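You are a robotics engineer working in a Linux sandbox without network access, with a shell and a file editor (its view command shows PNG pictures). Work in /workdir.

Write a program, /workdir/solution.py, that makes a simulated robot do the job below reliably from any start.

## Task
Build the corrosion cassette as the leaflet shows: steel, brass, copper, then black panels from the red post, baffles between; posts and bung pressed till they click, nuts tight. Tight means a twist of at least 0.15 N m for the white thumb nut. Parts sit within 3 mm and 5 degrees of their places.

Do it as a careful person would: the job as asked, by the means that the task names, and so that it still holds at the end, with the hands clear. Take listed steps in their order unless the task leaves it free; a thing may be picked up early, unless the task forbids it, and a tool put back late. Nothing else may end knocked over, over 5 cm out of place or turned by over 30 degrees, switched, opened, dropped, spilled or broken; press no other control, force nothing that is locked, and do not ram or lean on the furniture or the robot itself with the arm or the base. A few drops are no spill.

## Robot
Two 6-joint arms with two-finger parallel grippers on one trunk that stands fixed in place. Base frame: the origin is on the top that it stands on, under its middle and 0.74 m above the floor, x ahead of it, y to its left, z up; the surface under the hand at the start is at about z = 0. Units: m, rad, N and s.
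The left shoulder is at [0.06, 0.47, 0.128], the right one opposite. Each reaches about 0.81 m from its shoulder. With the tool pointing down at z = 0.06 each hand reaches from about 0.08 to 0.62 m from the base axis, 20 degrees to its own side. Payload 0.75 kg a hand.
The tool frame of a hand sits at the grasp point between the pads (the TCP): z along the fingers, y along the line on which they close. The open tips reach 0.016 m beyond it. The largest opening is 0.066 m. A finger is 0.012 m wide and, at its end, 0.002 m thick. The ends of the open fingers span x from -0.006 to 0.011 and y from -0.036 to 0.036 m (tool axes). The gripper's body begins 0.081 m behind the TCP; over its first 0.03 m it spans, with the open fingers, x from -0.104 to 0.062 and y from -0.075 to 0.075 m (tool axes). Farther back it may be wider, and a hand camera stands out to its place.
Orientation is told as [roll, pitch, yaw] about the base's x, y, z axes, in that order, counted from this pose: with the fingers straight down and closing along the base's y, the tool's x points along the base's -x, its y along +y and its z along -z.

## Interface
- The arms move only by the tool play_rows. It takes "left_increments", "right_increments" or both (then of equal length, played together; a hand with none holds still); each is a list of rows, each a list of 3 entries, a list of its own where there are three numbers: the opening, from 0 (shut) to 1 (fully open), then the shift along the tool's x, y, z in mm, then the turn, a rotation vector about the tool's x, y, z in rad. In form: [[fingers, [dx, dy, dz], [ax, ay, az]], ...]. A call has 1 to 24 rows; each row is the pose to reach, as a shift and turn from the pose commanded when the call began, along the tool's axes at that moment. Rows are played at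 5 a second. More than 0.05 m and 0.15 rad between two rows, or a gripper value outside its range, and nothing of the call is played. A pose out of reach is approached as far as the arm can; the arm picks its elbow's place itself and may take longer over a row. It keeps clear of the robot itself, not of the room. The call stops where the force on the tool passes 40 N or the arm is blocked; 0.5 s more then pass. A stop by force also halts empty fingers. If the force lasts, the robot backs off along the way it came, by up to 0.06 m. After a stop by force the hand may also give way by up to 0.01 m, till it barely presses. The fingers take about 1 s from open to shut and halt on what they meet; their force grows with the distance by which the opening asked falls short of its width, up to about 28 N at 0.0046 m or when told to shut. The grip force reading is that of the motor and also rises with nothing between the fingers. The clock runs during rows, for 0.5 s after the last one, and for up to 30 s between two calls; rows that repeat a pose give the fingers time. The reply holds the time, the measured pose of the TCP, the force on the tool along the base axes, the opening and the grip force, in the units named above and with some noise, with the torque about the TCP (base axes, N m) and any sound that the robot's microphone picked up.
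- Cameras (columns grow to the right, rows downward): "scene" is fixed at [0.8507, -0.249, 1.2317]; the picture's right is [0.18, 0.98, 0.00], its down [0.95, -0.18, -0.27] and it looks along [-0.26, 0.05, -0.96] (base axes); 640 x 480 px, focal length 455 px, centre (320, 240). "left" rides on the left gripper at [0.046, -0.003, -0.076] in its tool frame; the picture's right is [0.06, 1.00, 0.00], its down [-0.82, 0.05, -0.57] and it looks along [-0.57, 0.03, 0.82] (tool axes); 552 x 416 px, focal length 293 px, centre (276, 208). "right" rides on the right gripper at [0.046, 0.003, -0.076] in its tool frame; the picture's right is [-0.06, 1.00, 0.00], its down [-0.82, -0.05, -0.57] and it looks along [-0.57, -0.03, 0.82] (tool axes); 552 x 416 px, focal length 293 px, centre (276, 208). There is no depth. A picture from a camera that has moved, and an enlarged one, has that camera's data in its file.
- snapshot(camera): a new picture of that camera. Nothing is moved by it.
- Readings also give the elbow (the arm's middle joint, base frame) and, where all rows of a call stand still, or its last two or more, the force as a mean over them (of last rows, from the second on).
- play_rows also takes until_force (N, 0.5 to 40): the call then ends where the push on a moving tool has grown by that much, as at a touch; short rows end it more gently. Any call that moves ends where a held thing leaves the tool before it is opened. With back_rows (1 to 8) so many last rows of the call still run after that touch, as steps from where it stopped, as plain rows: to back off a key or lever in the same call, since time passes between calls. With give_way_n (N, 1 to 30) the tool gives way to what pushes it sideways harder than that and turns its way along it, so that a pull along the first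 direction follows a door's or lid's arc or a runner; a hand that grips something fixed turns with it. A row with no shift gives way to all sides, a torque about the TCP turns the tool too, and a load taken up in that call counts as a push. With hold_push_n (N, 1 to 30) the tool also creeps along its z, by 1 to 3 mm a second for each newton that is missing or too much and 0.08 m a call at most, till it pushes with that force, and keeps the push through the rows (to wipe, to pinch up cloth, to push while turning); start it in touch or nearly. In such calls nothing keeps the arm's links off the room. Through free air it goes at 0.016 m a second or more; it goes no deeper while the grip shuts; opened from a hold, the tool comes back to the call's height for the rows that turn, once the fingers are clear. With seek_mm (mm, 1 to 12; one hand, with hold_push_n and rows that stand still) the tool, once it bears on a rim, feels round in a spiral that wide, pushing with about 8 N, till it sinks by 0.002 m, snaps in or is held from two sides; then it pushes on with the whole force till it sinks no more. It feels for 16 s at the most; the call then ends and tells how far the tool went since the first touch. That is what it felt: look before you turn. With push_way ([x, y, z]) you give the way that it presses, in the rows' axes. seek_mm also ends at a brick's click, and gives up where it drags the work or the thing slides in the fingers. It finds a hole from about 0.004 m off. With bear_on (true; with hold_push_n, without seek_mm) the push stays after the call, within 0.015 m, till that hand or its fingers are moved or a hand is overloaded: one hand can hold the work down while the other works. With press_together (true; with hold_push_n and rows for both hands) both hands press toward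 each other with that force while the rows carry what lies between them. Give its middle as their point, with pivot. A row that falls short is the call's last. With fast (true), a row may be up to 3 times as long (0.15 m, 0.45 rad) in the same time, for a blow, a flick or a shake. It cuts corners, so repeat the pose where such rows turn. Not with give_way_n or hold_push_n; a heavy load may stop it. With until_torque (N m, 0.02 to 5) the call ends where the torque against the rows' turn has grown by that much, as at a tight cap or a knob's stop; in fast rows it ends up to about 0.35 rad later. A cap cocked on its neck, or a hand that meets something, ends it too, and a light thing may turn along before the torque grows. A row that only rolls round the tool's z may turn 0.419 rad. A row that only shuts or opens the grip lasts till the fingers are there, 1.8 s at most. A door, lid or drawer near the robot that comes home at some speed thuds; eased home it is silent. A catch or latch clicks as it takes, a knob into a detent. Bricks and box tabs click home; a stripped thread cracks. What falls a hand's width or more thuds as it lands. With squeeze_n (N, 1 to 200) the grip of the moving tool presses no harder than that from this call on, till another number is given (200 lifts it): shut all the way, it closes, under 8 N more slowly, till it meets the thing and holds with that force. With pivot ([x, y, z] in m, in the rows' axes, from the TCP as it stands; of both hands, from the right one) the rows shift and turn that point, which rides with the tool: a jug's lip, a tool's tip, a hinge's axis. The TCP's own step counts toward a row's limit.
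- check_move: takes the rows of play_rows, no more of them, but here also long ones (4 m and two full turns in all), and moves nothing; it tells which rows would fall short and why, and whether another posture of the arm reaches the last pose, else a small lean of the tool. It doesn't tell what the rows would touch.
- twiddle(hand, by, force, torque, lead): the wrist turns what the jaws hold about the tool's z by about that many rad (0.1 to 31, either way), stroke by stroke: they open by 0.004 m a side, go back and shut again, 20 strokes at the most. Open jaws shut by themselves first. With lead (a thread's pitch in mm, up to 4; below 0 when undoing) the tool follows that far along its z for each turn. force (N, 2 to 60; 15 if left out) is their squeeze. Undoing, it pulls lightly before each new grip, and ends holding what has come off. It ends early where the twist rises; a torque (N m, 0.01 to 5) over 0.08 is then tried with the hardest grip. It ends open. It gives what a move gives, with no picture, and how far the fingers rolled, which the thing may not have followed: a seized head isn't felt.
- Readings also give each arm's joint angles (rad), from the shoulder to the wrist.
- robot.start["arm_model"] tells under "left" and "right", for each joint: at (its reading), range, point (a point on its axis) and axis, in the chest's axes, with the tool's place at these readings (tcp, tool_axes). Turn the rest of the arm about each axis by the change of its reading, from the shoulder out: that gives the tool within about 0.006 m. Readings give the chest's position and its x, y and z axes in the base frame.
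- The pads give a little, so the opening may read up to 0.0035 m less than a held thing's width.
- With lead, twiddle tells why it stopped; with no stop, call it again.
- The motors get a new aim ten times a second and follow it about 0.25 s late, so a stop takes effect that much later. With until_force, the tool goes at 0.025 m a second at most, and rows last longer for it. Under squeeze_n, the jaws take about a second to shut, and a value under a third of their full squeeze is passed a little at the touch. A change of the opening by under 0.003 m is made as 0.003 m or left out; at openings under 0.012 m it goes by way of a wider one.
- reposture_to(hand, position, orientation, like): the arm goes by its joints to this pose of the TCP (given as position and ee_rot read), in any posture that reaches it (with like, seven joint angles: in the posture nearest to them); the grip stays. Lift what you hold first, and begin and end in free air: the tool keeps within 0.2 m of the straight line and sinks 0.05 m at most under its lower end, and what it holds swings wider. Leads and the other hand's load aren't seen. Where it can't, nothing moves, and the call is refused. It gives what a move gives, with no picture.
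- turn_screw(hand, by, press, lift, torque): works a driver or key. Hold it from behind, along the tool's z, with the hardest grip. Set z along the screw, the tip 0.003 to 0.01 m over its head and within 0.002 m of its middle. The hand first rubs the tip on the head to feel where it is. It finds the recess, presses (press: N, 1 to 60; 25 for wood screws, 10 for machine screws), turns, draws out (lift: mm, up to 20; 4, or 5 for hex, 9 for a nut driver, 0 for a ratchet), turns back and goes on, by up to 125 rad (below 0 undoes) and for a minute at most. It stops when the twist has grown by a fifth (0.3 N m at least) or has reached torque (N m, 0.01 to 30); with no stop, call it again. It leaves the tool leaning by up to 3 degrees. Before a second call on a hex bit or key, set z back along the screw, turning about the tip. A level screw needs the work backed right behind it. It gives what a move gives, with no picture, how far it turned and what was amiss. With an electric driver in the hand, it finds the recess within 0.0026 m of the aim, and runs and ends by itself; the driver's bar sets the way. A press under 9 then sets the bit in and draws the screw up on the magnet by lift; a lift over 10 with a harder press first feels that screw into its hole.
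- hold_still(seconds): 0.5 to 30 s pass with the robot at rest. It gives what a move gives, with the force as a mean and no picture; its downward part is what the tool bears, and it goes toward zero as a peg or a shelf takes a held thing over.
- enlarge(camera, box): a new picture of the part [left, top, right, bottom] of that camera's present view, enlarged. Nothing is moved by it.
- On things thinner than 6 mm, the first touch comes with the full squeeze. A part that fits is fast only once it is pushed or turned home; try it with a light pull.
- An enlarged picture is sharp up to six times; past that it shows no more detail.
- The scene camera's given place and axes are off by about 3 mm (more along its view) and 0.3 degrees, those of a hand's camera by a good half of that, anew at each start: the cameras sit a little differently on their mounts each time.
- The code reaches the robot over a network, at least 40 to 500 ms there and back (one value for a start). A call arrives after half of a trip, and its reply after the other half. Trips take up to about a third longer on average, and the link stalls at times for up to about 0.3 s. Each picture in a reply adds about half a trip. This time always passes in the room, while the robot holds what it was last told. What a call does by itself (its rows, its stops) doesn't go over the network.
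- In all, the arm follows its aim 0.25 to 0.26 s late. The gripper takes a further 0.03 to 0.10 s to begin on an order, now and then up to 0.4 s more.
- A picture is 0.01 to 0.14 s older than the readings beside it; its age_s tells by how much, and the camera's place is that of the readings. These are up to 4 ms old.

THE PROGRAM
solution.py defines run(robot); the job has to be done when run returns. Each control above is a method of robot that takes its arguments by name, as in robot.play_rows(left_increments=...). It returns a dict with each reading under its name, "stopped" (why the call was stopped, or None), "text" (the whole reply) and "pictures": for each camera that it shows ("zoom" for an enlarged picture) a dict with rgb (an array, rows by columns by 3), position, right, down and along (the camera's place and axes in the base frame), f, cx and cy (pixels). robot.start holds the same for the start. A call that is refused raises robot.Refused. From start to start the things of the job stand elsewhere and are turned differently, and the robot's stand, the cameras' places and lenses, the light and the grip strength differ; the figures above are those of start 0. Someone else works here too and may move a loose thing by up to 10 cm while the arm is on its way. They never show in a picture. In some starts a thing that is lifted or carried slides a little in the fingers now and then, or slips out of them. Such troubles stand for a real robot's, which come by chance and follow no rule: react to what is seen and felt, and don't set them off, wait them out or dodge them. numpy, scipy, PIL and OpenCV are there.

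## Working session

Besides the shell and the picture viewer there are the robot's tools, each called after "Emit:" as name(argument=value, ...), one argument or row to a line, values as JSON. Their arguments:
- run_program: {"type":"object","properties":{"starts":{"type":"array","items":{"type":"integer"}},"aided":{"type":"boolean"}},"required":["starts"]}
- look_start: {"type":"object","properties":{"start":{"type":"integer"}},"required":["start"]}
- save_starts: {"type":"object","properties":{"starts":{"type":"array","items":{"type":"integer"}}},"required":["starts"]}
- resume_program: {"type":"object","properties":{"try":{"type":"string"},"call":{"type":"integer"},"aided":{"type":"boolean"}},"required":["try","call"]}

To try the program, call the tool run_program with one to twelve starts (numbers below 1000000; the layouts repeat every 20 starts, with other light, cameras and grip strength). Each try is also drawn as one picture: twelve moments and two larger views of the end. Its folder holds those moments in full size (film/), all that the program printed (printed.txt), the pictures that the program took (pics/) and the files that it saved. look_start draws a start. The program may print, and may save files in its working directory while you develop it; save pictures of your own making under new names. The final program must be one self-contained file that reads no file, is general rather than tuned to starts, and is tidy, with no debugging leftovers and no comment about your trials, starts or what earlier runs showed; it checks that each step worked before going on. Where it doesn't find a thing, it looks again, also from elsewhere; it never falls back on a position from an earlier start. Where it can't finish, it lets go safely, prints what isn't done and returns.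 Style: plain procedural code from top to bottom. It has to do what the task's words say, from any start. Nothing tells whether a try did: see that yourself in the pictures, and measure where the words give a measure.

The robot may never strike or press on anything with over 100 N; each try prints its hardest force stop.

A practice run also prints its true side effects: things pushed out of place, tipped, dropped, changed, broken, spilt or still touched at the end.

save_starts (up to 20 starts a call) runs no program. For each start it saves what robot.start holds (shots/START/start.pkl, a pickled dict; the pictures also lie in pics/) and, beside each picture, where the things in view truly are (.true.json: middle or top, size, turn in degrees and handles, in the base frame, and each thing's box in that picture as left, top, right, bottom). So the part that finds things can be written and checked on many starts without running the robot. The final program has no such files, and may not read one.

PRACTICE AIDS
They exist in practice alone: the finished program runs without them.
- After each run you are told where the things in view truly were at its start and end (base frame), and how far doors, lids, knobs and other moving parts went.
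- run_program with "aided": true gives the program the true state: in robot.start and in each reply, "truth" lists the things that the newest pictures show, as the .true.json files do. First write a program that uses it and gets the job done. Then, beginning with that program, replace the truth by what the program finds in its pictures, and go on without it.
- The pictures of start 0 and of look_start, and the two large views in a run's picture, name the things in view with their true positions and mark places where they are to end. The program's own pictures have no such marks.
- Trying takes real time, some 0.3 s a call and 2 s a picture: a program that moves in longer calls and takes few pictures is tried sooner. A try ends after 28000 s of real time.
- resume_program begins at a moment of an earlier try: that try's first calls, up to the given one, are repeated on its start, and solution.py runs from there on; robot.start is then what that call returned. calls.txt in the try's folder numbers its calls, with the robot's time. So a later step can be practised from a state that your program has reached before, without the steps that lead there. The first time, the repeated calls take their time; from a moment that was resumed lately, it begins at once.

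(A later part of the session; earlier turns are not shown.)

```bash
cd /workdir/dev; cat p8_find.py
```

```text
# ---------------------------------------------------------------- finding things by their colours

TABLE = np.array([0.79, 0.765, 0.69])
COLOURS = dict(  # ranges of hue, saturation and value, once the table has been given its own colour
    red=(-12, 13, 0.4, 1, 0.2, 2), green=(105, 158, 0.2, 1, 0.15, 2), orange=(16, 38, 0.33, 1, 0.5, 2),
    blue=(200, 230, 0.28, 1, 0.2, 2), purple=(238, 310, 0.25, 1, 0.15, 2), teal=(165, 196, 0.24, 1, 0.25, 2),
    brass=(42, 66, 0.42, 1, 0.2, 2), copper=(10, 30, 0.45, 1, 0.1, 1), black=(0, 360, 0, 1, 0, 0.26),
    white=(0, 360, 0, 0.11, 0.6, 2), steel=(0, 360, 0, 0.3, 0.26, 0.72), grey=(0, 360, 0, 0.11, 0.2, 0.68),
    paper=(0, 360, 0, 0.07, 0.55, 2), table=(25, 70, 0.07, 0.25, 0.55, 2), dark=(0, 360, 0, 1, 0, 0.62))
WORK_AREA = np.array([(x, y, 0) for x in np.arange(0.2, 0.75, 0.02) for y in np.arange(-0.66, 0.67, 0.02)])


def survey():
    """The scene camera's view of the work area, put together from enlarged pictures."""
    zoom, tile = 3.2, np.array([200, 150])
    whole = take_picture("scene")
    rgb = cv2.resize(whole["rgb"], None, fx=zoom, fy=zoom, interpolation=cv2.INTER_CUBIC)
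    centre = (whole["centre"] + 0.5) * zoom - 0.5
    pixels = project(whole, WORK_AREA)
    pixels = pixels[inside(whole, pixels)]
    first = np.floor(pixels.min(0))
    for cell in np.unique((pixels - first) // (tile - 4), axis=0):
        part = take_picture("scene", first + cell * (tile - 4) + [0 * tile, tile])
        scale = zoom * whole["f"] / part["f"]
        warp = np.c_[scale * np.eye(2), centre - scale * part["centre"]]
        x0, y0, x1, y1 = np.r_[warp[:, 2], warp[:, 2] + scale * np.array(part["rgb"].shape[1::-1])].clip(0).astype(int)
        gain = rgb[y0:y1, x0:x1].mean((0, 1)) / part["rgb"].mean((0, 1))
        evened = (part["rgb"] * gain).clip(0, 255).astype(np.uint8)
        cv2.warpAffine(evened, warp, rgb.shape[1::-1], rgb, cv2.INTER_LINEAR, cv2.BORDER_TRANSPARENT)
    view = dict(whole, rgb=rgb, f=zoom * whole["f"], centre=centre)
    balance(view)
    return view


def balance(view):
    """Give a view its colours as hue, saturation and value, by the colour of the table in it."""
    points = WORK_AREA[inside(view, project(view, WORK_AREA)) & ((WORK_AREA - view["T"][:3, 3]) @ view["T"][:3, 2] > 0.05)]
    bare = ~hidden(points, view["T"][:3, 3], screens_for(view["camera"], ()), 5 * MM) & (points[:, 0] < 0.7)
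    colours = sample(view["rgb"], project(view, points[None, bare if bare.sum() > 10 else slice(None)]))[0]
    colours = colours[colours[:, 0] >= np.median(colours[:, 0]) * 0.85]
    white = np.median(colours, 0) / TABLE
    smooth = cv2.GaussianBlur(view["rgb"], (0, 0), 0.8)
    view["hsv"] = cv2.cvtColor((smooth / white).astype(np.float32), cv2.COLOR_RGB2HSV)
    view["masks"], view["scale"] = {}, view["f"] * MM / view["T"][2, 3] * -view["T"][2, 2]


def stands_out(view):
    """Where a view differs from its surroundings in tint or brightness."""
    small = cv2.resize(view["rgb"], None, fx=0.25, fy=0.25, interpolation=cv2.INTER_AREA)
    around = cv2.resize(cv2.medianBlur(small, 2 * int(view["f"] * 8 * MM) + 1), view["rgb"].shape[1::-1])
    red, green, blue = cv2.split(cv2.GaussianBlur(tone_of(view["rgb"]) - tone_of(around), (0, 0), 1.2))
    return (np.abs(blue - red) > 0.035) | (np.abs(green) > 0.13)


def mask_of(view, colour, blur=0):
    """Where a view shows a colour, blurred by about so many millimetres."""
    masks = view["masks"]
    if (colour, 0) not in masks:
        h0, h1, s0, s1, v0, v1 = COLOURS[colour]
        h, s, v = cv2.split(view["hsv"])
        mask = ((h - h0) % 360 <= h1 - h0) & (s >= s0) & (s <= s1) & (v >= v0) & (v <= v1)
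        masks[colour, 0] = (mask & stands_out(view) if colour in ("white", "steel", "grey") else mask).astype(np.float32)
    if (colour, blur) not in masks:
        masks[colour, blur] = cv2.GaussianBlur(masks[colour, 0], (0, 0), view["scale"] * blur)
    return masks[colour, blur]


def crop(view, points):
    """The part of a large view round these points."""
    pixels = project(refresh(view), points)
    x0, y0 = np.clip(pixels.min(0) - 80, 0, np.array(view["rgb"].shape[1::-1]) - 20).astype(int)
    x1, y1 = np.maximum(pixels.max(0) + 80, [x0 + 20, y0 + 20]).astype(int)
    rgb, hsv = view["rgb"][y0:y1, x0:x1], view["hsv"][y0:y1, x0:x1]
    return dict(view, rgb=rgb, hsv=hsv, tone=tone_of(rgb), blurred={}, masks={}, centre=view["centre"] - [x0, y0])


def likeness(view, pattern, frames, blur=0.7):
    """How well a pattern of (points, colour, weight) matches the view at each frame; at most one."""
    total = 0
    for points, colour, weight in pattern:
        pixels = project(view, apply(frames, points))
        total = total + weight * (sample(mask_of(view, colour, blur), pixels)[..., 0] * inside(view, pixels, 0)).mean(-1)
    return total / sum(weight for _, _, weight in pattern if weight > 0)


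def hunt(view, colour, points, rate, poses, size, rest=None, tumbled=False):
    """Search the work area for the frames that rate best, with some of the points on the colour. Best first."""
    rows, columns = np.nonzero(mask_of(view, colour)[::2, ::2] > 0.5)
    pixels = np.c_[columns, rows] * 2
    pixels = pixels[(np.abs(on_level(view, pixels, 0.01) - WORK_AREA.mean(0)) < [0.34, 0.72, 1]).all(1)]
    if not len(pixels):
        return []
    count = min(8000, 1000 + 3 * len(pixels)) * (1 + 2 * tumbled)
    frames = frame(about(Z, RANDOM.uniform(0, 2 * np.pi, count))) @ poses[RANDOM.integers(len(poses), size=count)]
    anchors = apply(frames, points[RANDOM.integers(len(points), size=count), None])[:, 0]
    pixels = pixels[RANDOM.integers(len(pixels), size=count)]
    for _ in range(3 if rest else 1):
        frames[:, :2, 3] = (on_level(view, pixels, anchors[:, 2:] + frames[:, 2:3, 3]) - anchors)[:, :2]
        frames = rest(frames) if rest else frames
    stages = ((0, 200), (16, 120), (12, 80), (10, 60), (8, 40), (6, 30), (5, 30), (4, 30), (3, 30), (2, 30), (1, 30))
    for step, keep in np.repeat(stages, 1 + 2 * tumbled, 0):
        tries = np.repeat(frames[:, None], 20 if step else 1, 1)
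        noise = RANDOM.normal(size=tries.shape[:2] + (6,)) * step * MM * RANDOM.choice([0.3, 1], tries.shape[:2] + (6,))
        noise[:, 0], noise[..., 2:5] = 0, noise[..., 2:5] * tumbled
        tries[..., :3, :3] = rot(noise[..., 3:].reshape(-1, 3) / size).reshape(tries.shape[:2] + (3, 3)) @ tries[..., :3, :3]
        tries[..., :3, 3] += noise[..., :3] * [1, 1, 0] + noise[..., 2:3] * unit(view["T"][:3, 3] - tries[..., :3, 3])
        tries = rest(tries) if rest and not tumbled else tries
        blur = 0.7 if 0 < step < 4 else 2 if 0 < step < 8 else min(6, round(size * 150))
        scores = rate(tries.reshape(-1, 4, 4), blur).reshape(tries.shape[:2])
        frames, scores = tries[np.arange(len(tries)), scores.argmax(1)], scores.max(1)
        order = np.argsort(-scores)
        cells = np.c_[frames[order, :2, 3] // max(0.7 * size, 0.025), np.rint(frames[order, :2, :2].reshape(-1, 4) * 1.2)]
        order = order[np.sort(np.unique(cells, axis=0, return_index=True)[1])][:keep * (1 + 2 * tumbled)]
        frames, scores = frames[order], scores[order]
    return list(zip(frames, scores))


def patch(xs, ys, zs):
    return np.array([(x, y, z) for x in xs for y in ys for z in zs]) * MM


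def set_fixture(name, form, view, pattern, size):
    """Find one of the large things that stand flat on the table; of its likely places the edges decide."""
    hits, fits = hunt(view, pattern[0][1], pattern[0][0], lambda T, blur: likeness(view, pattern, T, blur), np.eye(4)[None], size), []
    middle = form["bounds"][0].mean(0) * [1, 1, 0]
    for T in [T @ frame(turn(Z, spin), middle) @ frame(p=-middle) for T, _ in hits[:3] for spin in (0, 180)]:
        T, _, share, _ = fit([crop(view, apply(T, form["corners"]))], [(form, np.eye(4))], T,
                             upright_doubt(T, [5, 5, 0.1], [0.02, 0.02, 2]), things([name]))
        fits.append((likeness(view, pattern, T[None])[0] + 0.5 * share, T))
    score, T = max(fits + [(0.55, np.eye(4))], key=lambda pair: pair[0])
    if score > 0.55:
        set_node(name, T, upright_doubt(T, [8, 8, 0.15], [0.03, 0.03, 2]), form=form)
        NODES[name]["known"] = bool(measure(name, crop(view, corners_of(name)), 0.35))
    return is_known(name)


def find_fixtures(view):
    """Find the base by its rings, the two boards by their colours and the leaflet by its paper."""
    base = [(ring_points(13.4, 18, -148) * MM, "red", 1), (ring_points(13.4, 18, 148) * MM, "green", 1),
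            (ring_points(9.4, 18, -80, -48) * MM, "orange", 1), (patch(range(-120, 121, 30), (-55, 0, 55), [18]), "table", -1)]
    rim = np.r_[patch((-88, 88), range(-120, 190, 20), [6]), patch(range(-80, 81, 20), (188,), [6])]
    beyond = np.r_[patch((-104, 104), range(-120, 190, 20), [0]), patch(range(-80, 81, 20), (-146, 204), [0])]
    rack = [(rim, "teal", 2), (beyond, "teal", -2), (patch((18, 30, 42), [152], (30, 42)), "purple", 0.7),
            (patch(range(-75, -10, 15), (135, 155, 175), [6]), "teal", 1), (patch((-63, -21, 21, 63), (-85, -65), [55]), "teal", -1)]
    board = [(patch([x], [y], range(28, 85, 6)), colour, 1) for (x, y), colour in zip(CUPS, ("red", "green"))]
    board += [(patch(range(-135, 136, 15), (-6, 6), [26]), "table", -1), (patch(range(-135, 136, 15), (-6, 6), [26]), "blue", -1)]
    border = np.r_[patch([0], (-205, 205), range(10, 290, 20)), patch([0], range(-200, 201, 20), (6, 292))]
    beyond = np.r_[patch([0], (-220, 220), range(10, 200, 20)), patch([0], range(-200, 201, 20), (-14,))]
    leaflet = [(apply(SHEET, border), "paper", 2), (apply(SHEET, beyond), "table", 1),
               (apply(SHEET, patch([0], range(45, 190, 20), (25, 40, 55))), "dark", 1)]
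    wanted = (("base", BASE, base, 0.15), ("rack", RACK, rack, 0.15), ("board", BOARD, board, 0.1), ("leaflet", LEAFLET, leaflet, 0.2))
    return all([is_known(name) or set_fixture(name, form, view, pattern, size) for name, form, pattern, size in wanted])


def is_known(name):
    return NODES.get(name, {}).get("known", False)


def add_part(name, kind, colour, parent=None, T=np.eye(4), spread=doubt(1, 1)):
    set_node(name, T, spread, parent, kind=KINDS[kind], form=KINDS[kind]["form"], colour=colour, known=bool(parent))


def let_rest(points, frames):
    """Lower or raise frames of a body until it rests on what is there."""
    points = apply(frames, points)
    return moved(frames, (relief_at(points)[..., 0] * MM - points[..., 2]).max(-1)[..., None] * Z)


def without_known(view, colour):
    """The view with a colour wiped where the leaflet, an arm or a known thing of that colour stands."""
    mask = mask_of(view, colour).copy()
    others = [name for name, node in NODES.items() if node.get("colour") != colour and name != "leaflet"]
    outlines = [apply(T, body["corners"]) for form, T in screens_for(view["camera"], others) for body in form["solids"]]
    for ring, x, y in (("red", -148, 0), ("green", 148, 0), ("orange", -80, -48)):
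        if ring == colour:
            outlines.append(apply(where("base"), ring_points(17 if y == 0 else 12, 18, x, y) * MM))
    for corners in outlines:
        if apply(inv(view["T"]), corners)[:, 2].min() > 0:
            hull = cv2.convexHull(np.rint(project(view, corners)).astype(np.int32))
            cv2.fillConvexPoly(mask, hull, 0)
            cv2.polylines(mask, [hull], True, 0, 5)
    return dict(view, masks={(colour, 0): mask})


def fills_outline(view, colour, points, frames, blur=0.7):
    """How well a colour fills the outline of a body at each frame, and stops there."""
    pixels = project(view, apply(frames, points))
    ways = ring_points(1, 0, n=20)[:, :2]
    rim = np.take_along_axis(pixels, (pixels @ ways.T).argmax(1)[..., None], 1)
    rim = np.concatenate([rim, (rim + np.roll(rim, 1, 1)) / 2], 1)
    out = np.r_[ways, unit(ways + np.roll(ways, 1, 0))] * MM * view["f"] / np.linalg.norm(
        frames[:, None, :3, 3:] - view["T"][:3, 3:], axis=2)
    body, within, beyond = (sample(mask_of(view, colour, blur), p)[..., 0].mean(1)
                            for p in (pixels, rim - 1.5 * out, rim + (1.5 + blur) * out))
    return (body + within) / 2 - 1.2 * beyond


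def likely_frames(name, view):
    """Where a part may lie, in any of its ways, best first. Its colour tells where to look, its edges decide."""
    kind, colour = NODES[name]["kind"], NODES[name]["colour"]
    wiped, hits, fits = without_known(refresh(view), colour), [], []
    for pose in kind["rests"]:
        found = hunt(wiped, colour, kind["hull"], lambda T, blur: fills_outline(wiped, colour, kind["hull"], T, blur), pose[None],
                     kind["size"], lambda T: let_rest(kind["hull"], T))
        spots = np.array([apply(T, kind["middle"]) for T, _ in found])
        hits += [hit for k, hit in enumerate(found) if (np.linalg.norm(spots[:k] - spots[k], axis=1) > 0.03).all()][:4]
    for T, score in hits:
        middle, part = apply(T, kind["middle"]), crop(view, apply(T, kind["hull"]))
        for spin in (0, 180) if score > max(0.2, max(score for _, score in hits) - 0.25) else ():
            guess = frame(turn(Z, spin), middle) @ moved(T, -middle)
            spread = upright_doubt(guess, [2, 2, 1.5], np.degrees(np.array([1.5, 1.5, 3]) * MM / kind["size"]).clip(1, 7))
            guess, _, share, count = fit([part], [(kind["form"], np.eye(4))], guess, spread, things(), most=900)
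            fits.append((fills_outline(wiped, colour, kind["hull"], guess[None])[0], count * (share - 0.55), count, guess, spread))
    longest = max([entry[2] for entry in fits] + [1])
    return [entry[3:] for entry in sorted(fits, key=lambda entry: -entry[0] - 1.5 * entry[1] / longest)]


def backdrop(view):
    """For each pixel, how far off the nearest known surface lies, and the number of the thing that it belongs to."""
    size = view["rgb"].shape[1::-1]
    rays = np.dstack([(np.dstack(np.meshgrid(*map(np.arange, size))) - view["centre"]) / view["f"], np.ones(size[::-1])])
    depth = view["T"][2, 3] / np.maximum(-rays @ view["T"][2, :3], 1e-3)
    owner = np.zeros(depth.shape, int)
    for k, (form, T) in enumerate(screens_for(view["camera"], ()), 1):
        C = inv(view["T"]) @ T
        for body in form["solids"]:
            pixels = project(view, apply(T, body["corners"]))
            (x0, y0), (x1, y1) = np.clip([pixels.min(0), pixels.max(0) + 1], 0, size).astype(int)
            normals = body["planes"][:, :3] @ C[:3, :3].T
            rate = rays[y0:y1, x0:x1] @ normals.T + 1e-15
            t = (normals @ C[:3, 3] - body["planes"][:, 3]) / rate
            enter = np.where(rate < 0, t, 0).max(-1)
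            hit = (enter < np.where(rate > 0, t, np.inf).min(-1)) & (enter < depth[y0:y1, x0:x1])
            depth[y0:y1, x0:x1][hit], owner[y0:y1, x0:x1][hit] = enter[hit], k
    return depth.astype(np.float32), owner


def unexplained(view, colour):
    """The view marked where it differs from the things that are known, the more so where it shows a colour."""
    depth, owner = backdrop(view)
    tone = np.log(cv2.GaussianBlur(view["rgb"].astype(np.float32), (0, 0), 1) + 4)
    light = tone.mean(2)
    tint, odd = tone - light[..., None], np.zeros_like(light)
    for on in (owner == k for k in np.unique(owner)):
        usual, lighter = np.median(tint[on], 0), light[on] - np.median(light[on])
        shade = 1 + 12 * usual.std()
        odd[on] = np.max([(tint[on] - usual).std(1) / (0.04 + 0.35 * usual.std()) - 0.6,
                          lighter / 0.2 / shade - 0.5, -lighter / 0.45 / shade - 0.3], 0).clip(0, 1)
    odd = cv2.morphologyEx(odd, cv2.MORPH_OPEN, np.ones((3, 3), np.uint8))
    plain = cv2.GaussianBlur((view["hsv"][..., 1] < 0.4).astype(np.float32), (0, 0), 1) if COLOURS[colour][2] == 0 else 0
    marks = odd * np.maximum(0.3 + 0.4 * plain, mask_of(view, colour, 0.5))
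    return without_known(dict(view, masks={(colour, 0): marks}, depth=depth), colour)


def covers(view, colour, points, frames, blur):
    """How well the marks of a view fill the outline of a body at each frame, and stop there. What is hidden counts little."""
    room = apply(frames, points)
    spots = np.concatenate([project(view, room), apply(inv(view["T"]), room)[..., 2:]], -1)
    rim = np.take_along_axis(spots, (spots @ ring_points(1, 0, n=12).T).argmax(1)[..., None], 1)
    sides = np.roll(rim, -1, 1) - rim
    out = (sides[..., [1, 0, 2]] * [1, -1, 0]).repeat(4, 1)
    rim = (rim[:, :, None] + np.linspace(0.125, 0.875, 4)[:, None] * sides[:, :, None]).reshape(out.shape)
    lengths, pixel = np.linalg.norm(out, axis=-1) + 1e-9, MM * view["f"] / rim[..., 2:].clip(0.03)
    area = (rim * out).sum((1, 2)) / 8 / (pixel.mean((1, 2)) * np.ptp(points, axis=0).max() / MM) ** 2

    def marks(at, unseen):
        seen = inside(view, at[..., :2], 0) & (sample(view["depth"], at[..., :2])[..., 0] > at[..., 2] - 3 * MM)
        return np.where(seen, sample(mask_of(view, colour, blur), at[..., :2])[..., 0], unseen)

    edge = marks(rim - 1.2 * pixel * unit(out), 0.3) - 2.4 * marks(rim + (1.2 + blur) * pixel * unit(out), 0.06)
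    return (marks(spots, 0.3).mean(1) + np.average(edge, 1, lengths)) / 2 * area.clip(1e-3, 1) ** 0.25 * (spots[..., 2].min(1) > 0.03)


def unrest(points, frames):
    """By how much a body at each frame floats above what is there or sinks into it."""
    points = apply(frames, points)
    gaps = points[..., 2] - relief_at(points)[..., 0] * MM
    return gaps.min(-1).clip(0) - 2 * gaps.clip(-0.01, 0).mean(-1) - 2 * points[..., 2].min(-1).clip(None, 0)


def fallen_score(name, views, frames, blur=0.7):
    """How well a part at each frame accounts for the marks in the views, and rests on what is there."""
    kind, colour = NODES[name]["kind"], NODES[name]["colour"]
    painted = kind["hull"][kind["hull"][:, 2] < 70 * MM]
    return np.mean([covers(view, colour, painted, frames, blur) for view in views], 0) - 8 * unrest(kind["hull"], frames)


def fallen_frames(name, views, tumbled=True):
    """Where a part may have come to lie, stand or lean, by the marks in the views. Best first."""
    kind, count = NODES[name]["kind"], 3000
    points, back = kind["hull"] - kind["middle"], frame(p=-kind["middle"])
    poses = np.r_[kind["rests"], [np.eye(4)]][RANDOM.integers(len(kind["rests"]) + 1, size=count)]
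    poses = poses @ frame(rot(RANDOM.normal(size=(count, 3)) * RANDOM.choice([0, 0.3, 1.5], (count, 1)) * tumbled))
    hits = hunt(views[0], NODES[name]["colour"], points, lambda T, blur: fallen_score(name, views, T @ back, blur), poses,
                kind["size"], lambda T: let_rest(points, T), tumbled)
    return [(T @ back, score) for T, score in hits]


def least_turned(kind, T, before):
    """Of the frames in which a part looks the same, the one that is most upright and turned least from how it was."""
    return min(T @ kind["alike"], key=lambda F: np.linalg.norm(rotvec(before[:3, :3].T @ F[:3, :3])) - 1.5 * F[2, 2])


def best_fallen(name, views):
    """The frame of a fallen part on which the marks and the edges in two views agree best, and its score."""
    kind, source = NODES[name]["kind"], NODES[name].get("source", where(name))
    near = doubt(2, np.clip(np.degrees(3 * MM / kind["size"]), 1.5, 8))
    hits = fallen_frames(name, views, False)[:4] + fallen_frames(name, views)[:8] + fallen_frames(name, views[::-1])[:4]
    guesses = [(T, near) for T, _ in hits] + [(source, doubt(size, size * 0.6)) for size in (3, 8, 8)]
    guesses += [(source @ shift(0, y, 0), 2 * near) for y in range(-24, 25, 8) if kind is KINDS["panel"]]
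    screens, fits = things() + finger_things(views[0]["camera"]), []
    for T, spread in guesses:
        T, _, share, count = fit(views, [(kind["form"], np.eye(4))], least_turned(kind, T, where(name)), spread, screens, most=900)
        usual = 0.08 * (np.abs(T[2, :3]).max() > 0.995) - angle(T[:3, 2], where(name)[:3, 2]) / 1200
        fits.append((T, fallen_score(name, views, T[None])[0] + usual, share, count))
    frames, scores, shares, counts = (np.array(column) for column in zip(*fits))
    seen = counts / (np.percentile(counts, 90) + 1)
    scores += (shares - 0.55) * np.interp(seen, [0, 0.4, 1], [0, 1.1, 1.8])
    FITS[:]=sorted([(scores[k],k,fits[k][1],0,counts[k],frames[k],shares[k]) for k in range(len(fits))],key=lambda e:-e[0])
    return scores.max(), frames[scores.argmax()]


def search_round(name, view, points):
    """Search where the scene view shows some points, and from another side with a free hand's camera."""
    node, spot = NODES[name], points.mean(0)
    above = unexplained(crop(view, points), node["colour"])
    sight_line, side = unit(view["T"][:3, 3] - spot), turn(Z, RANDOM.uniform(0, 360)) @ X
    for hand in sorted(HANDS, key=lambda hand: np.linalg.norm(ARM[hand]["shoulder"] - spot)):
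        if ARM[hand]["holds"]:
            continue
        set_fingers(hand, FULL_OPENING)
        if aim_camera(hand, [points], max(0.2, 1.8 * node["kind"]["size"]),
                      lambda ways: 6 * np.abs(ways @ sight_line - 0.72) + 3 * np.abs(ways[:, 2] - 0.75) + ways @ side):
            close = take_picture(hand)
            measure_fixtures(close)
            balance(refresh(close))
            score, T = best_fallen(name, [unexplained(close, node["colour"]), refresh(above)])
            rest(hand)
            return score, T
    return best_fallen(name, [above, above])


def find_fallen(name, view):
    """Search for a part that has fallen or been moved: first where the scene view suggests, then where it came from."""
    node, kind = NODES[name], NODES[name]["kind"]
    map_room()
    hits = fallen_frames(name, [unexplained(refresh(view), node["colour"])])
    hits.sort(key=lambda hit: 0.6 * np.linalg.norm((hit[0] - where(name))[:2, 3]) - hit[1])
    frames = [T for T, _ in hits[:1]] + [node.get("source", where(name))] + [T for T, _ in hits[1:]]
    tried, best = [], (0.5, None)
    for points in (apply(T, kind["hull"]) for T in frames):
        if best[0] < 0.8 and len(tried) < 4 and all(np.linalg.norm(points.mean(0) - spot) > 0.04 for spot in tried):
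            tried.append(points.mean(0))
            best = max(best, search_round(name, view, points), key=lambda pair: pair[0])
    if best[1] is not None:
        set_node(name, inv(where("scene lens")) @ best[1], doubt(1.2, 3), "scene lens", known=True)
        attach(name, None)


def find_loose(name, view):
    """Search the whole work area for a part, and check the find in an enlarged picture."""
    NODES[name]["known"] = False
    map_room()
    for guess, spread in likely_frames(name, view)[:2]:
        set_node(name, inv(where("scene lens")) @ guess, spread, "scene lens")
        if measure(name, picture_of("scene", corners_of(name)), 0.6, doubt(8, 3)):
            attach(name, None)
            NODES[name]["known"] = True
            break
    return NODES[name]["known"]


PANEL_LOOKS = dict(steel=(170, 0.2, 0.33), brass=(54, 0.68, 0.47), copper=(20, 0.78, 0.22), black=(174, 0.17, 0.11),
                   white=(75, 0.08, 0.72))
PANEL_ORDER = ("steel", "steel", "white", "brass", "brass", "white", "copper", "copper", "white", "black", "black")


def colour_code(hsv):
    hue, saturation, value = np.moveaxis(np.asarray(hsv, float), -1, 0)
    return np.stack([saturation * np.cos(np.radians(hue)) / 0.14, saturation * np.sin(np.radians(hue)) / 0.14,
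                     np.log(value + 0.02) / 0.33], -1)


def note_colour(name, view):
    """Keep the colour that a panel shows in a view, and whether its edges are there."""
    eye, T = refresh(view)["T"][:3, 3], where(name)
    points = apply(T, patch([1.5 * np.sign(apply(inv(T), eye)[0])], range(-20, 21, 5), range(25, 56, 5)))
    points = points[inside(view, project(view, points)) & ~hidden(points, eye, screens_for(view["camera"], [name]), 2 * MM)]
    if len(points) > 5:
        x, y = np.rint(project(view, points)).astype(int).T
        weight = len(points) * (unit(eye - T[:3, 3]) @ T[:3, 0]) ** 2 + 0.01
        NODES[name]["looks"].append((np.median(colour_code(view["hsv"][y, x]), 0), weight))
    found = try_fit(name, crop(view, corners_of(name)))
    NODES[name]["shares"].append((found["share"], found["count"] + 0.01))


def sort_panels(view):
    """Give the kit's eleven colours to the slots of the rack that match them best; one slot is empty."""
    names = [f"panel {k}" for k in range(len(RACK_SLOTS))]
    costs = np.zeros((len(names), len(names)))
    for row, name in zip(costs, names):
        note_colour(name, view)
        code, there = (np.average([value for value, _ in notes], 0, [weight for _, weight in notes])
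                       for notes in (NODES[name]["looks"], NODES[name]["shares"]))
        row[:-1] = [np.linalg.norm(code - colour_code(PANEL_LOOKS[colour])) ** 1.5 for colour in PANEL_ORDER]
        row[-1] = 40 * there
    for name, column in zip(names, linear_sum_assignment(costs)[1]):
        NODES[name].update(colour=(*PANEL_ORDER, None)[column], known=column < len(PANEL_ORDER))


def find_parts(view):
    """Note the parts that stand in their holders, and search for those that lie loose."""
    leaning = doubt([0.4, 1.5, 0.1], [0.5, 1.5, 0.7])
    for k, (x, y) in enumerate(RACK_SLOTS):
        add_part(f"panel {k}", "panel", None, "rack", shift(x, y, 6), leaning)
        NODES[f"panel {k}"].update(looks=[(np.zeros(3), 1e-6)], shares=[])
    sort_panels(view)
    add_part("tag", "tag", "purple", "rack", shift(30, 152, 6), doubt([0.7, 0.4, 0.1], [1.5, 0.5, 0.7]))
    add_part("keeper", "keeper", "grey", "board", shift(0, 0, 14), doubt([1.5, 1.5, 0.2], [0.3, 0.1, 0.5]))
    for colour, (x, y) in zip(("red", "green"), CUPS):
        add_part(colour + " post", "post", colour, "board", shift(x, y, 20), doubt([0.5, 0.5, 0.2], [1, 1, 3]))
    for name in ("keeper", "red post", "green post", "tag"):
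        NODES[name]["known"] = measure(name, crop(view, corners_of(name)), 0.45) is not False
    for name, colour in (("rail 1", "blue"), ("rail 2", "blue"), ("nut 1", "white"), ("nut 2", "white"), ("bung", "orange")):
        add_part(name, name.split()[0], colour)
        find_loose(name, view)


def get_bearings(hand):
    """A few looks from different sides tell how an arm truly stands against its readings."""
    own, sure = ("board" if hand == "left" else "rack"), False
    learn_lens(hand)
    for name, azimuth in (("base", 130), (own, 70), (own, 250), ("base", 60), (own, 0), ("base", 180)):
        way = turn(Z, SIDE[hand] * azimuth) @ unit([1, 0, 1.1])
        plate = apply(where(name), NODES[name]["form"]["solids"][0]["corners"]) + 0.01 * Z
        plate = (plate + plate.mean(0)) / 2
        if not aim_camera(hand, [plate], 0.28, lambda ways: 6 * (1 - ways @ way), list(NODES)):
            continue
        view = take_picture(hand)
        if not sure:
            parts = [(form, inv(where("base")) @ T) for form, T in things(["leaflet"])]
            found = try_fit("base", view, parts=parts, screens=finger_things(hand))
            if found["share"] < 0.55 or found["count"] < 100:
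                continue
            believe(found, doubt(1.5, 0.5))
        sure = any([measure(other, view) for other in ("base", own, "keeper", "rail 1", "rail 2") if is_known(other)])
        if sure and name == "rack":
            balance(view)
            sort_panels(view)
    return sure


def take_stock():
    """Move both arms out of the view, find everything, and let each arm get its bearings."""
    for hand in HANDS:
        lifted = joints(hand) + [0, -0.25, 0.1, 0, 0, 0]
        play(hand, in_rows(hand, np.array([joints(hand), lifted, resting_posture(hand)])))
    for _ in range(3):
        view = survey()
        if find_fixtures(view):
            break
    else:
        raise Trouble("the base, the boards or the leaflet cannot be seen")
    find_parts(view)
    map_room()
    for hand in HANDS:
        if not (get_bearings(hand) or get_bearings(hand)):
            raise Trouble(f"the {hand} camera does not show the work")
        rest(hand)
```

```bash
cd /workdir/dev; cat dbg.py e9.py x6.py
```

```text
# ---- dev logging
import pickle, time, copy, traceback
FITS=[];LOG=[];TXT=[];T0=time.time()
def say(*a):
    TXT.append(f'[{len(LOG)}] '+' '.join(str(np.round(x,2).tolist()) if isinstance(x,(np.ndarray,float,np.floating)) else str(x) for x in a))
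_call=call
def call(control,**a):
    r=_call(control,**a)
    e=dict(name=control,args=a,r={k:v for k,v in r.items() if k!='pictures'},n=len(LOG),last={k:v for k,v in LINK['reply'].items() if k not in('pictures','text','truth')},fits=[])
    e['pics']={k:{**p,'rgb':cv2.imencode('.jpg',p['rgb'][:,:,::-1],[1,93])[1]} for k,p in r.get('pictures',{}).items()} or None
    e['arm']={h:{k:copy.copy(ARM[h][k]) for k in('q','aim','lag','lead','opening','holds','width')} for h in HANDS}
    e['where']={k:where(k) for k in NODES if 'joints' not in k};e['known']=[k for k in NODES if NODES[k].get('known')]
    e['offsets']={h:NODES[h+' joints']['offsets'] for h in HANDS}
    LOG.append(e)
    if r.get('stopped'): say('STOP',r['stopped'])
    if 'heard' in r.get('text',''): say('SOUND',[l for l in r['text'].split('\n') if 'heard' in l])
    return r
_try_fit=try_fit
def try_fit(name,view,*a,**k):
    f=_try_fit(name,view,*a,**k)
    if LOG and LOG[-1]['pics']: LOG[-1]['fits'].append(dict(name=name,rel=inv(view['T'])@f['T'],share=f['share'],count=f['count'],step=f['step'],info=f['information']))
    return f
_measure=measure;TAKEN=[];_believe=believe
def believe(found,*a):
    TAKEN.append(found);_believe(found,*a)
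def measure(name,view,*a,**k):
    TAKEN.clear();n0=len(LOG[-1]['fits']);r=_measure(name,view,*a,**k)
    if LOG[-1]['fits'] and r is not None:
        f=TAKEN[0] if TAKEN else LOG[-1]['fits'][n0]
        if TAKEN and f['share']!=LOG[-1]['fits'][n0]['share']: say('  STRAY from',LOG[-1]['fits'][n0]['share'])
        LOG[-1]['fits'][n0:]=[g for g in LOG[-1]['fits'][n0:] if g['share']==f['share']][:1]
        say('  fit',view['camera'],name,r,f['share'],f['count'],np.round(f['step'][:3]*1e3,1),np.round(np.degrees(f['step'][3:]),1))
    return r
def save():
    open('log.txt','w').write('\n'.join(TXT)+'\n');pickle.dump(dict(log=LOG,start=LINK['robot'].start if not STATE else None),open('log.pkl','wb'))
def snap_state(name='state'):
    keep=lambda d:{k:v for k,v in d.items() if k not in('kind','form')}
    pickle.dump(dict(n=len(LOG),nodes={k:keep(v) for k,v in NODES.items()},P=BELIEF['P'],arm=ARM,reply={k:v for k,v in LINK['reply'].items() if k not in('pictures','truth')},first={k:dict({a:b for a,b in v.items() if a!='rgb'},shape=v['rgb'].shape) for k,v in LINK['first pictures'].items()}),open(name+'.pkl','wb'))
def restore(robot):
    import base64,zlib
    S=pickle.loads(zlib.decompress(base64.b64decode(STATE)))
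    LINK.update({'robot':robot,'first pictures':{k:dict(v,rgb=np.zeros(v['shape'],np.uint8)) for k,v in S['first'].items()},'reply':S['reply'],'clicks':0})
    NODES.clear();NODES.update(S['nodes']);BELIEF['P']=S['P'];ARM.update(S['arm'])
    for n,v in NODES.items():
        w=n.split()
        if n in('base','rack','board','leaflet'): v['form']=dict(base=BASE,rack=RACK,board=BOARD,leaflet=LEAFLET)[n]
        elif 'colour' in v: v['kind']=KINDS[w[0]] if w[0] in KINDS else KINDS[w[-1]];v['form']=v['kind']['form']
    LOG.extend(dict(pics=None,name='old',n=k,fits=[]) for k in range(S['n']))
    call('hold_still',seconds=0.5);map_room()


def brief(x):
    if isinstance(x,np.ndarray): return ''
    if isinstance(x,(float,np.floating)): return round(float(x),4)
    return x if isinstance(x,(str,int,bool,range,type(None),np.bool_)) else ''
def wrap(fn,after=None):
    f=globals()[fn]
    def g(*a,**k):
        say('>',fn,*[brief(x) for x in a])
        try: r=f(*a,**k)
        except Trouble as e:
            if not getattr(e,'said',0): say('TROUBLE',e);e.said=1;print(len(LOG),'trouble:',e)
            raise
        if after: say('<',fn,brief(r),*after(r,*a))
        return r
    globals()[fn]=g
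def offs(n,g):
    o,t=offset_of(n,g);return np.round(o*1e3,1),round(t,1)
def tilt(h): return f'tilt {angle(where(h)[:3,2],-Z):.0f} bend {joints(h)[2]:.2f}'
wrap('close_in',lambda r,h,n,g,w:(tilt(h),'w',ARM[h]['width']*1e3,np.round(step_of(inv(where(h))@where(n)@g)[:3]*1e3,1)))
wrap('hand_over');wrap('set_down');wrap('take_stock_again');wrap('screw_down');wrap('find_loose',lambda r,n,v:(np.round(where(n)[:3,3]*1e3),np.round(where(n)[:3,2],2)))
wrap('lower',lambda r,n,g,a:(*offs(n,g),tilt(NODES[n]['parent'])))
wrap('insert',lambda r,n,g:offs(n,g));wrap('push_home',lambda r,n,f:offs(n,NODES[n]['place']))
wrap('bear_down',lambda r,h,p,f:(LINK['clicks'],));wrap('twist_taken',lambda r,*a:())
wrap('rule_out_lookalikes',lambda r,n,v:(np.round(where(n)[:3,3]*1e3),np.round(where(n)[:3,2],2),round(heading(where(n)[:3,0]))))
_bs=best_stroke
def best_stroke(s):
    r=_bs(s);say('stroke',r[0],round(angle(r[1][:3,2],-Z)),r[2],r[3]);return r
_sw=sweep
def sweep(hand,name,grip,first,last,*a,**k):
    r=_sw(hand,name,grip,first,last,*a,**k)
    if last<first: say('  sweep',first,last,LINK['reply'][hand+'_wrist_torque'][2],round(NODES[name]['T'][2,3]*1e3-99,1))
    return r
_do=do_step
def do_step(colour,kind,goal):
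    k=[i for i,s in enumerate(ALL) if np.allclose(s[2],goal)][0]
    say('STEP',k,colour,kind,'t',LINK['reply']['time_s'],'real',round(time.time()-T0));snap_state(f'b{k}_{len(LOG)}');save_txt()
    _do(colour,kind,goal)
_again=take_stock_again
def take_stock_again():
    snap_state(f'm_{len(LOG)}');_again()
def save_txt(): open('log.txt','w').write('\n'.join(TXT)+'\n')
ALL=steps()
if TODO: steps=lambda:[ALL[k] for k in TODO]
if STATE:
    begin=restore
    take_stock=(lambda:take_stock_again()) if MISHAP else lambda:None
_run=run
def run(robot):
    try: _run(robot)
    except Exception: print(traceback.format_exc()[-900:]);say(traceback.format_exc())
    finally:
        say('time',time.time()-T0)
        try:
            for k in range(3): picture_of('scene',apply(where('base'),patch((-170+k*110,-50+k*110),(-64,64),(0,120))))
        finally: save()


# ---- data run: drop parts and keep the pictures
def drop_test(name,high):
    node=NODES[name];kind=node['kind'];map_room([name])
    plan=dict(left={h:kind['costs'] for h in HANDS})
    cost,hand,*how=best_take(name,plan,True);map_room()
    if not np.isfinite(cost): return say('cannot',name)
    before=where(name);take(hand,name,*how)
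    if not ARM[hand]['holds']: return say('not taken',name)
    r=np.random.default_rng(len(LOG)+int(1e4*abs(before[0,3])))
    T=where(hand)
    if high:
        for _ in range(200):
            p=r.uniform([.36,-.3,.14],[.55,.3,.22]);G=frame(turn(Z,r.uniform(-90,90))@T[:3,:3],p);q=joints_to(hand,G)
            if leeway(q)>.2 and room_for(hand,q[None])[0]>.02 and p[0]>.42-.5*(abs(p[1])>.25): break
        travel(hand,q)
    else:
        play(hand,line_to(hand,moved(T@frame(turn(Y,r.uniform(-15,15))),r.uniform(-3,3,3)*MM)))
    last=where(name);ARM[hand]['holds']=None;set_fingers(hand,node['width']+4*MM);attach(name,None);node['known']=False
    set_fingers(hand,FULL_OPENING*.6);play(hand,line_to(hand,moved(where(hand),.05*Z)));n1=len(LOG);take_picture(hand)
    rest(hand);view=survey();n2=len(LOG);take_picture('scene',project(plain_view('scene'),last[:3,3]+patch((-90,90),(-90,90),[0])*[1,1,0]-last[2,3]*Z))
    k=len(DROPS);snap_state(f'd{k}_{len(LOG)}');keep_view(f'v{k}',view,name=name,last=last,before=before,high=high,hand=hand,n1=n1,n2=n2);DROPS.append(name);say('DROPPED',name,high)
def keep_view(f,view,**more):
    pickle.dump(dict(more,rgb=cv2.imencode('.jpg',view['rgb'][:,:,::-1],[1,95])[1],f=view['f'],centre=view['centre'],creep=view['creep']),open(f+'.pkl','wb'))
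DROPS=[]
def run(robot):
    try:
        begin(robot);take_stock();keep_view('first',survey());snap_state('first_state')
        odd=int(abs(robot.start['left_position'][0])*1e4)%2
        panels=[parts_left(c,'panel')[-1] for c in ('steel','white','black','brass','copper')]
        todo=[('tag',odd),(panels[0],1),(panels[1],1-odd),('red post',0),('keeper',0),(panels[2],odd),(panels[3],0),('rail 2',0),(panels[4],1),(parts_left('steel','panel')[0],0),('green post',1)]
        for name,high in todo:
            try: drop_test(name,high)
            except (Trouble,robot.Refused) as e:
                say('TROUBLE',e);print(name,e)
                try: draw_back()
                except Trouble: break
    except Exception: print(traceback.format_exc()[-900:])
    finally: save()
```

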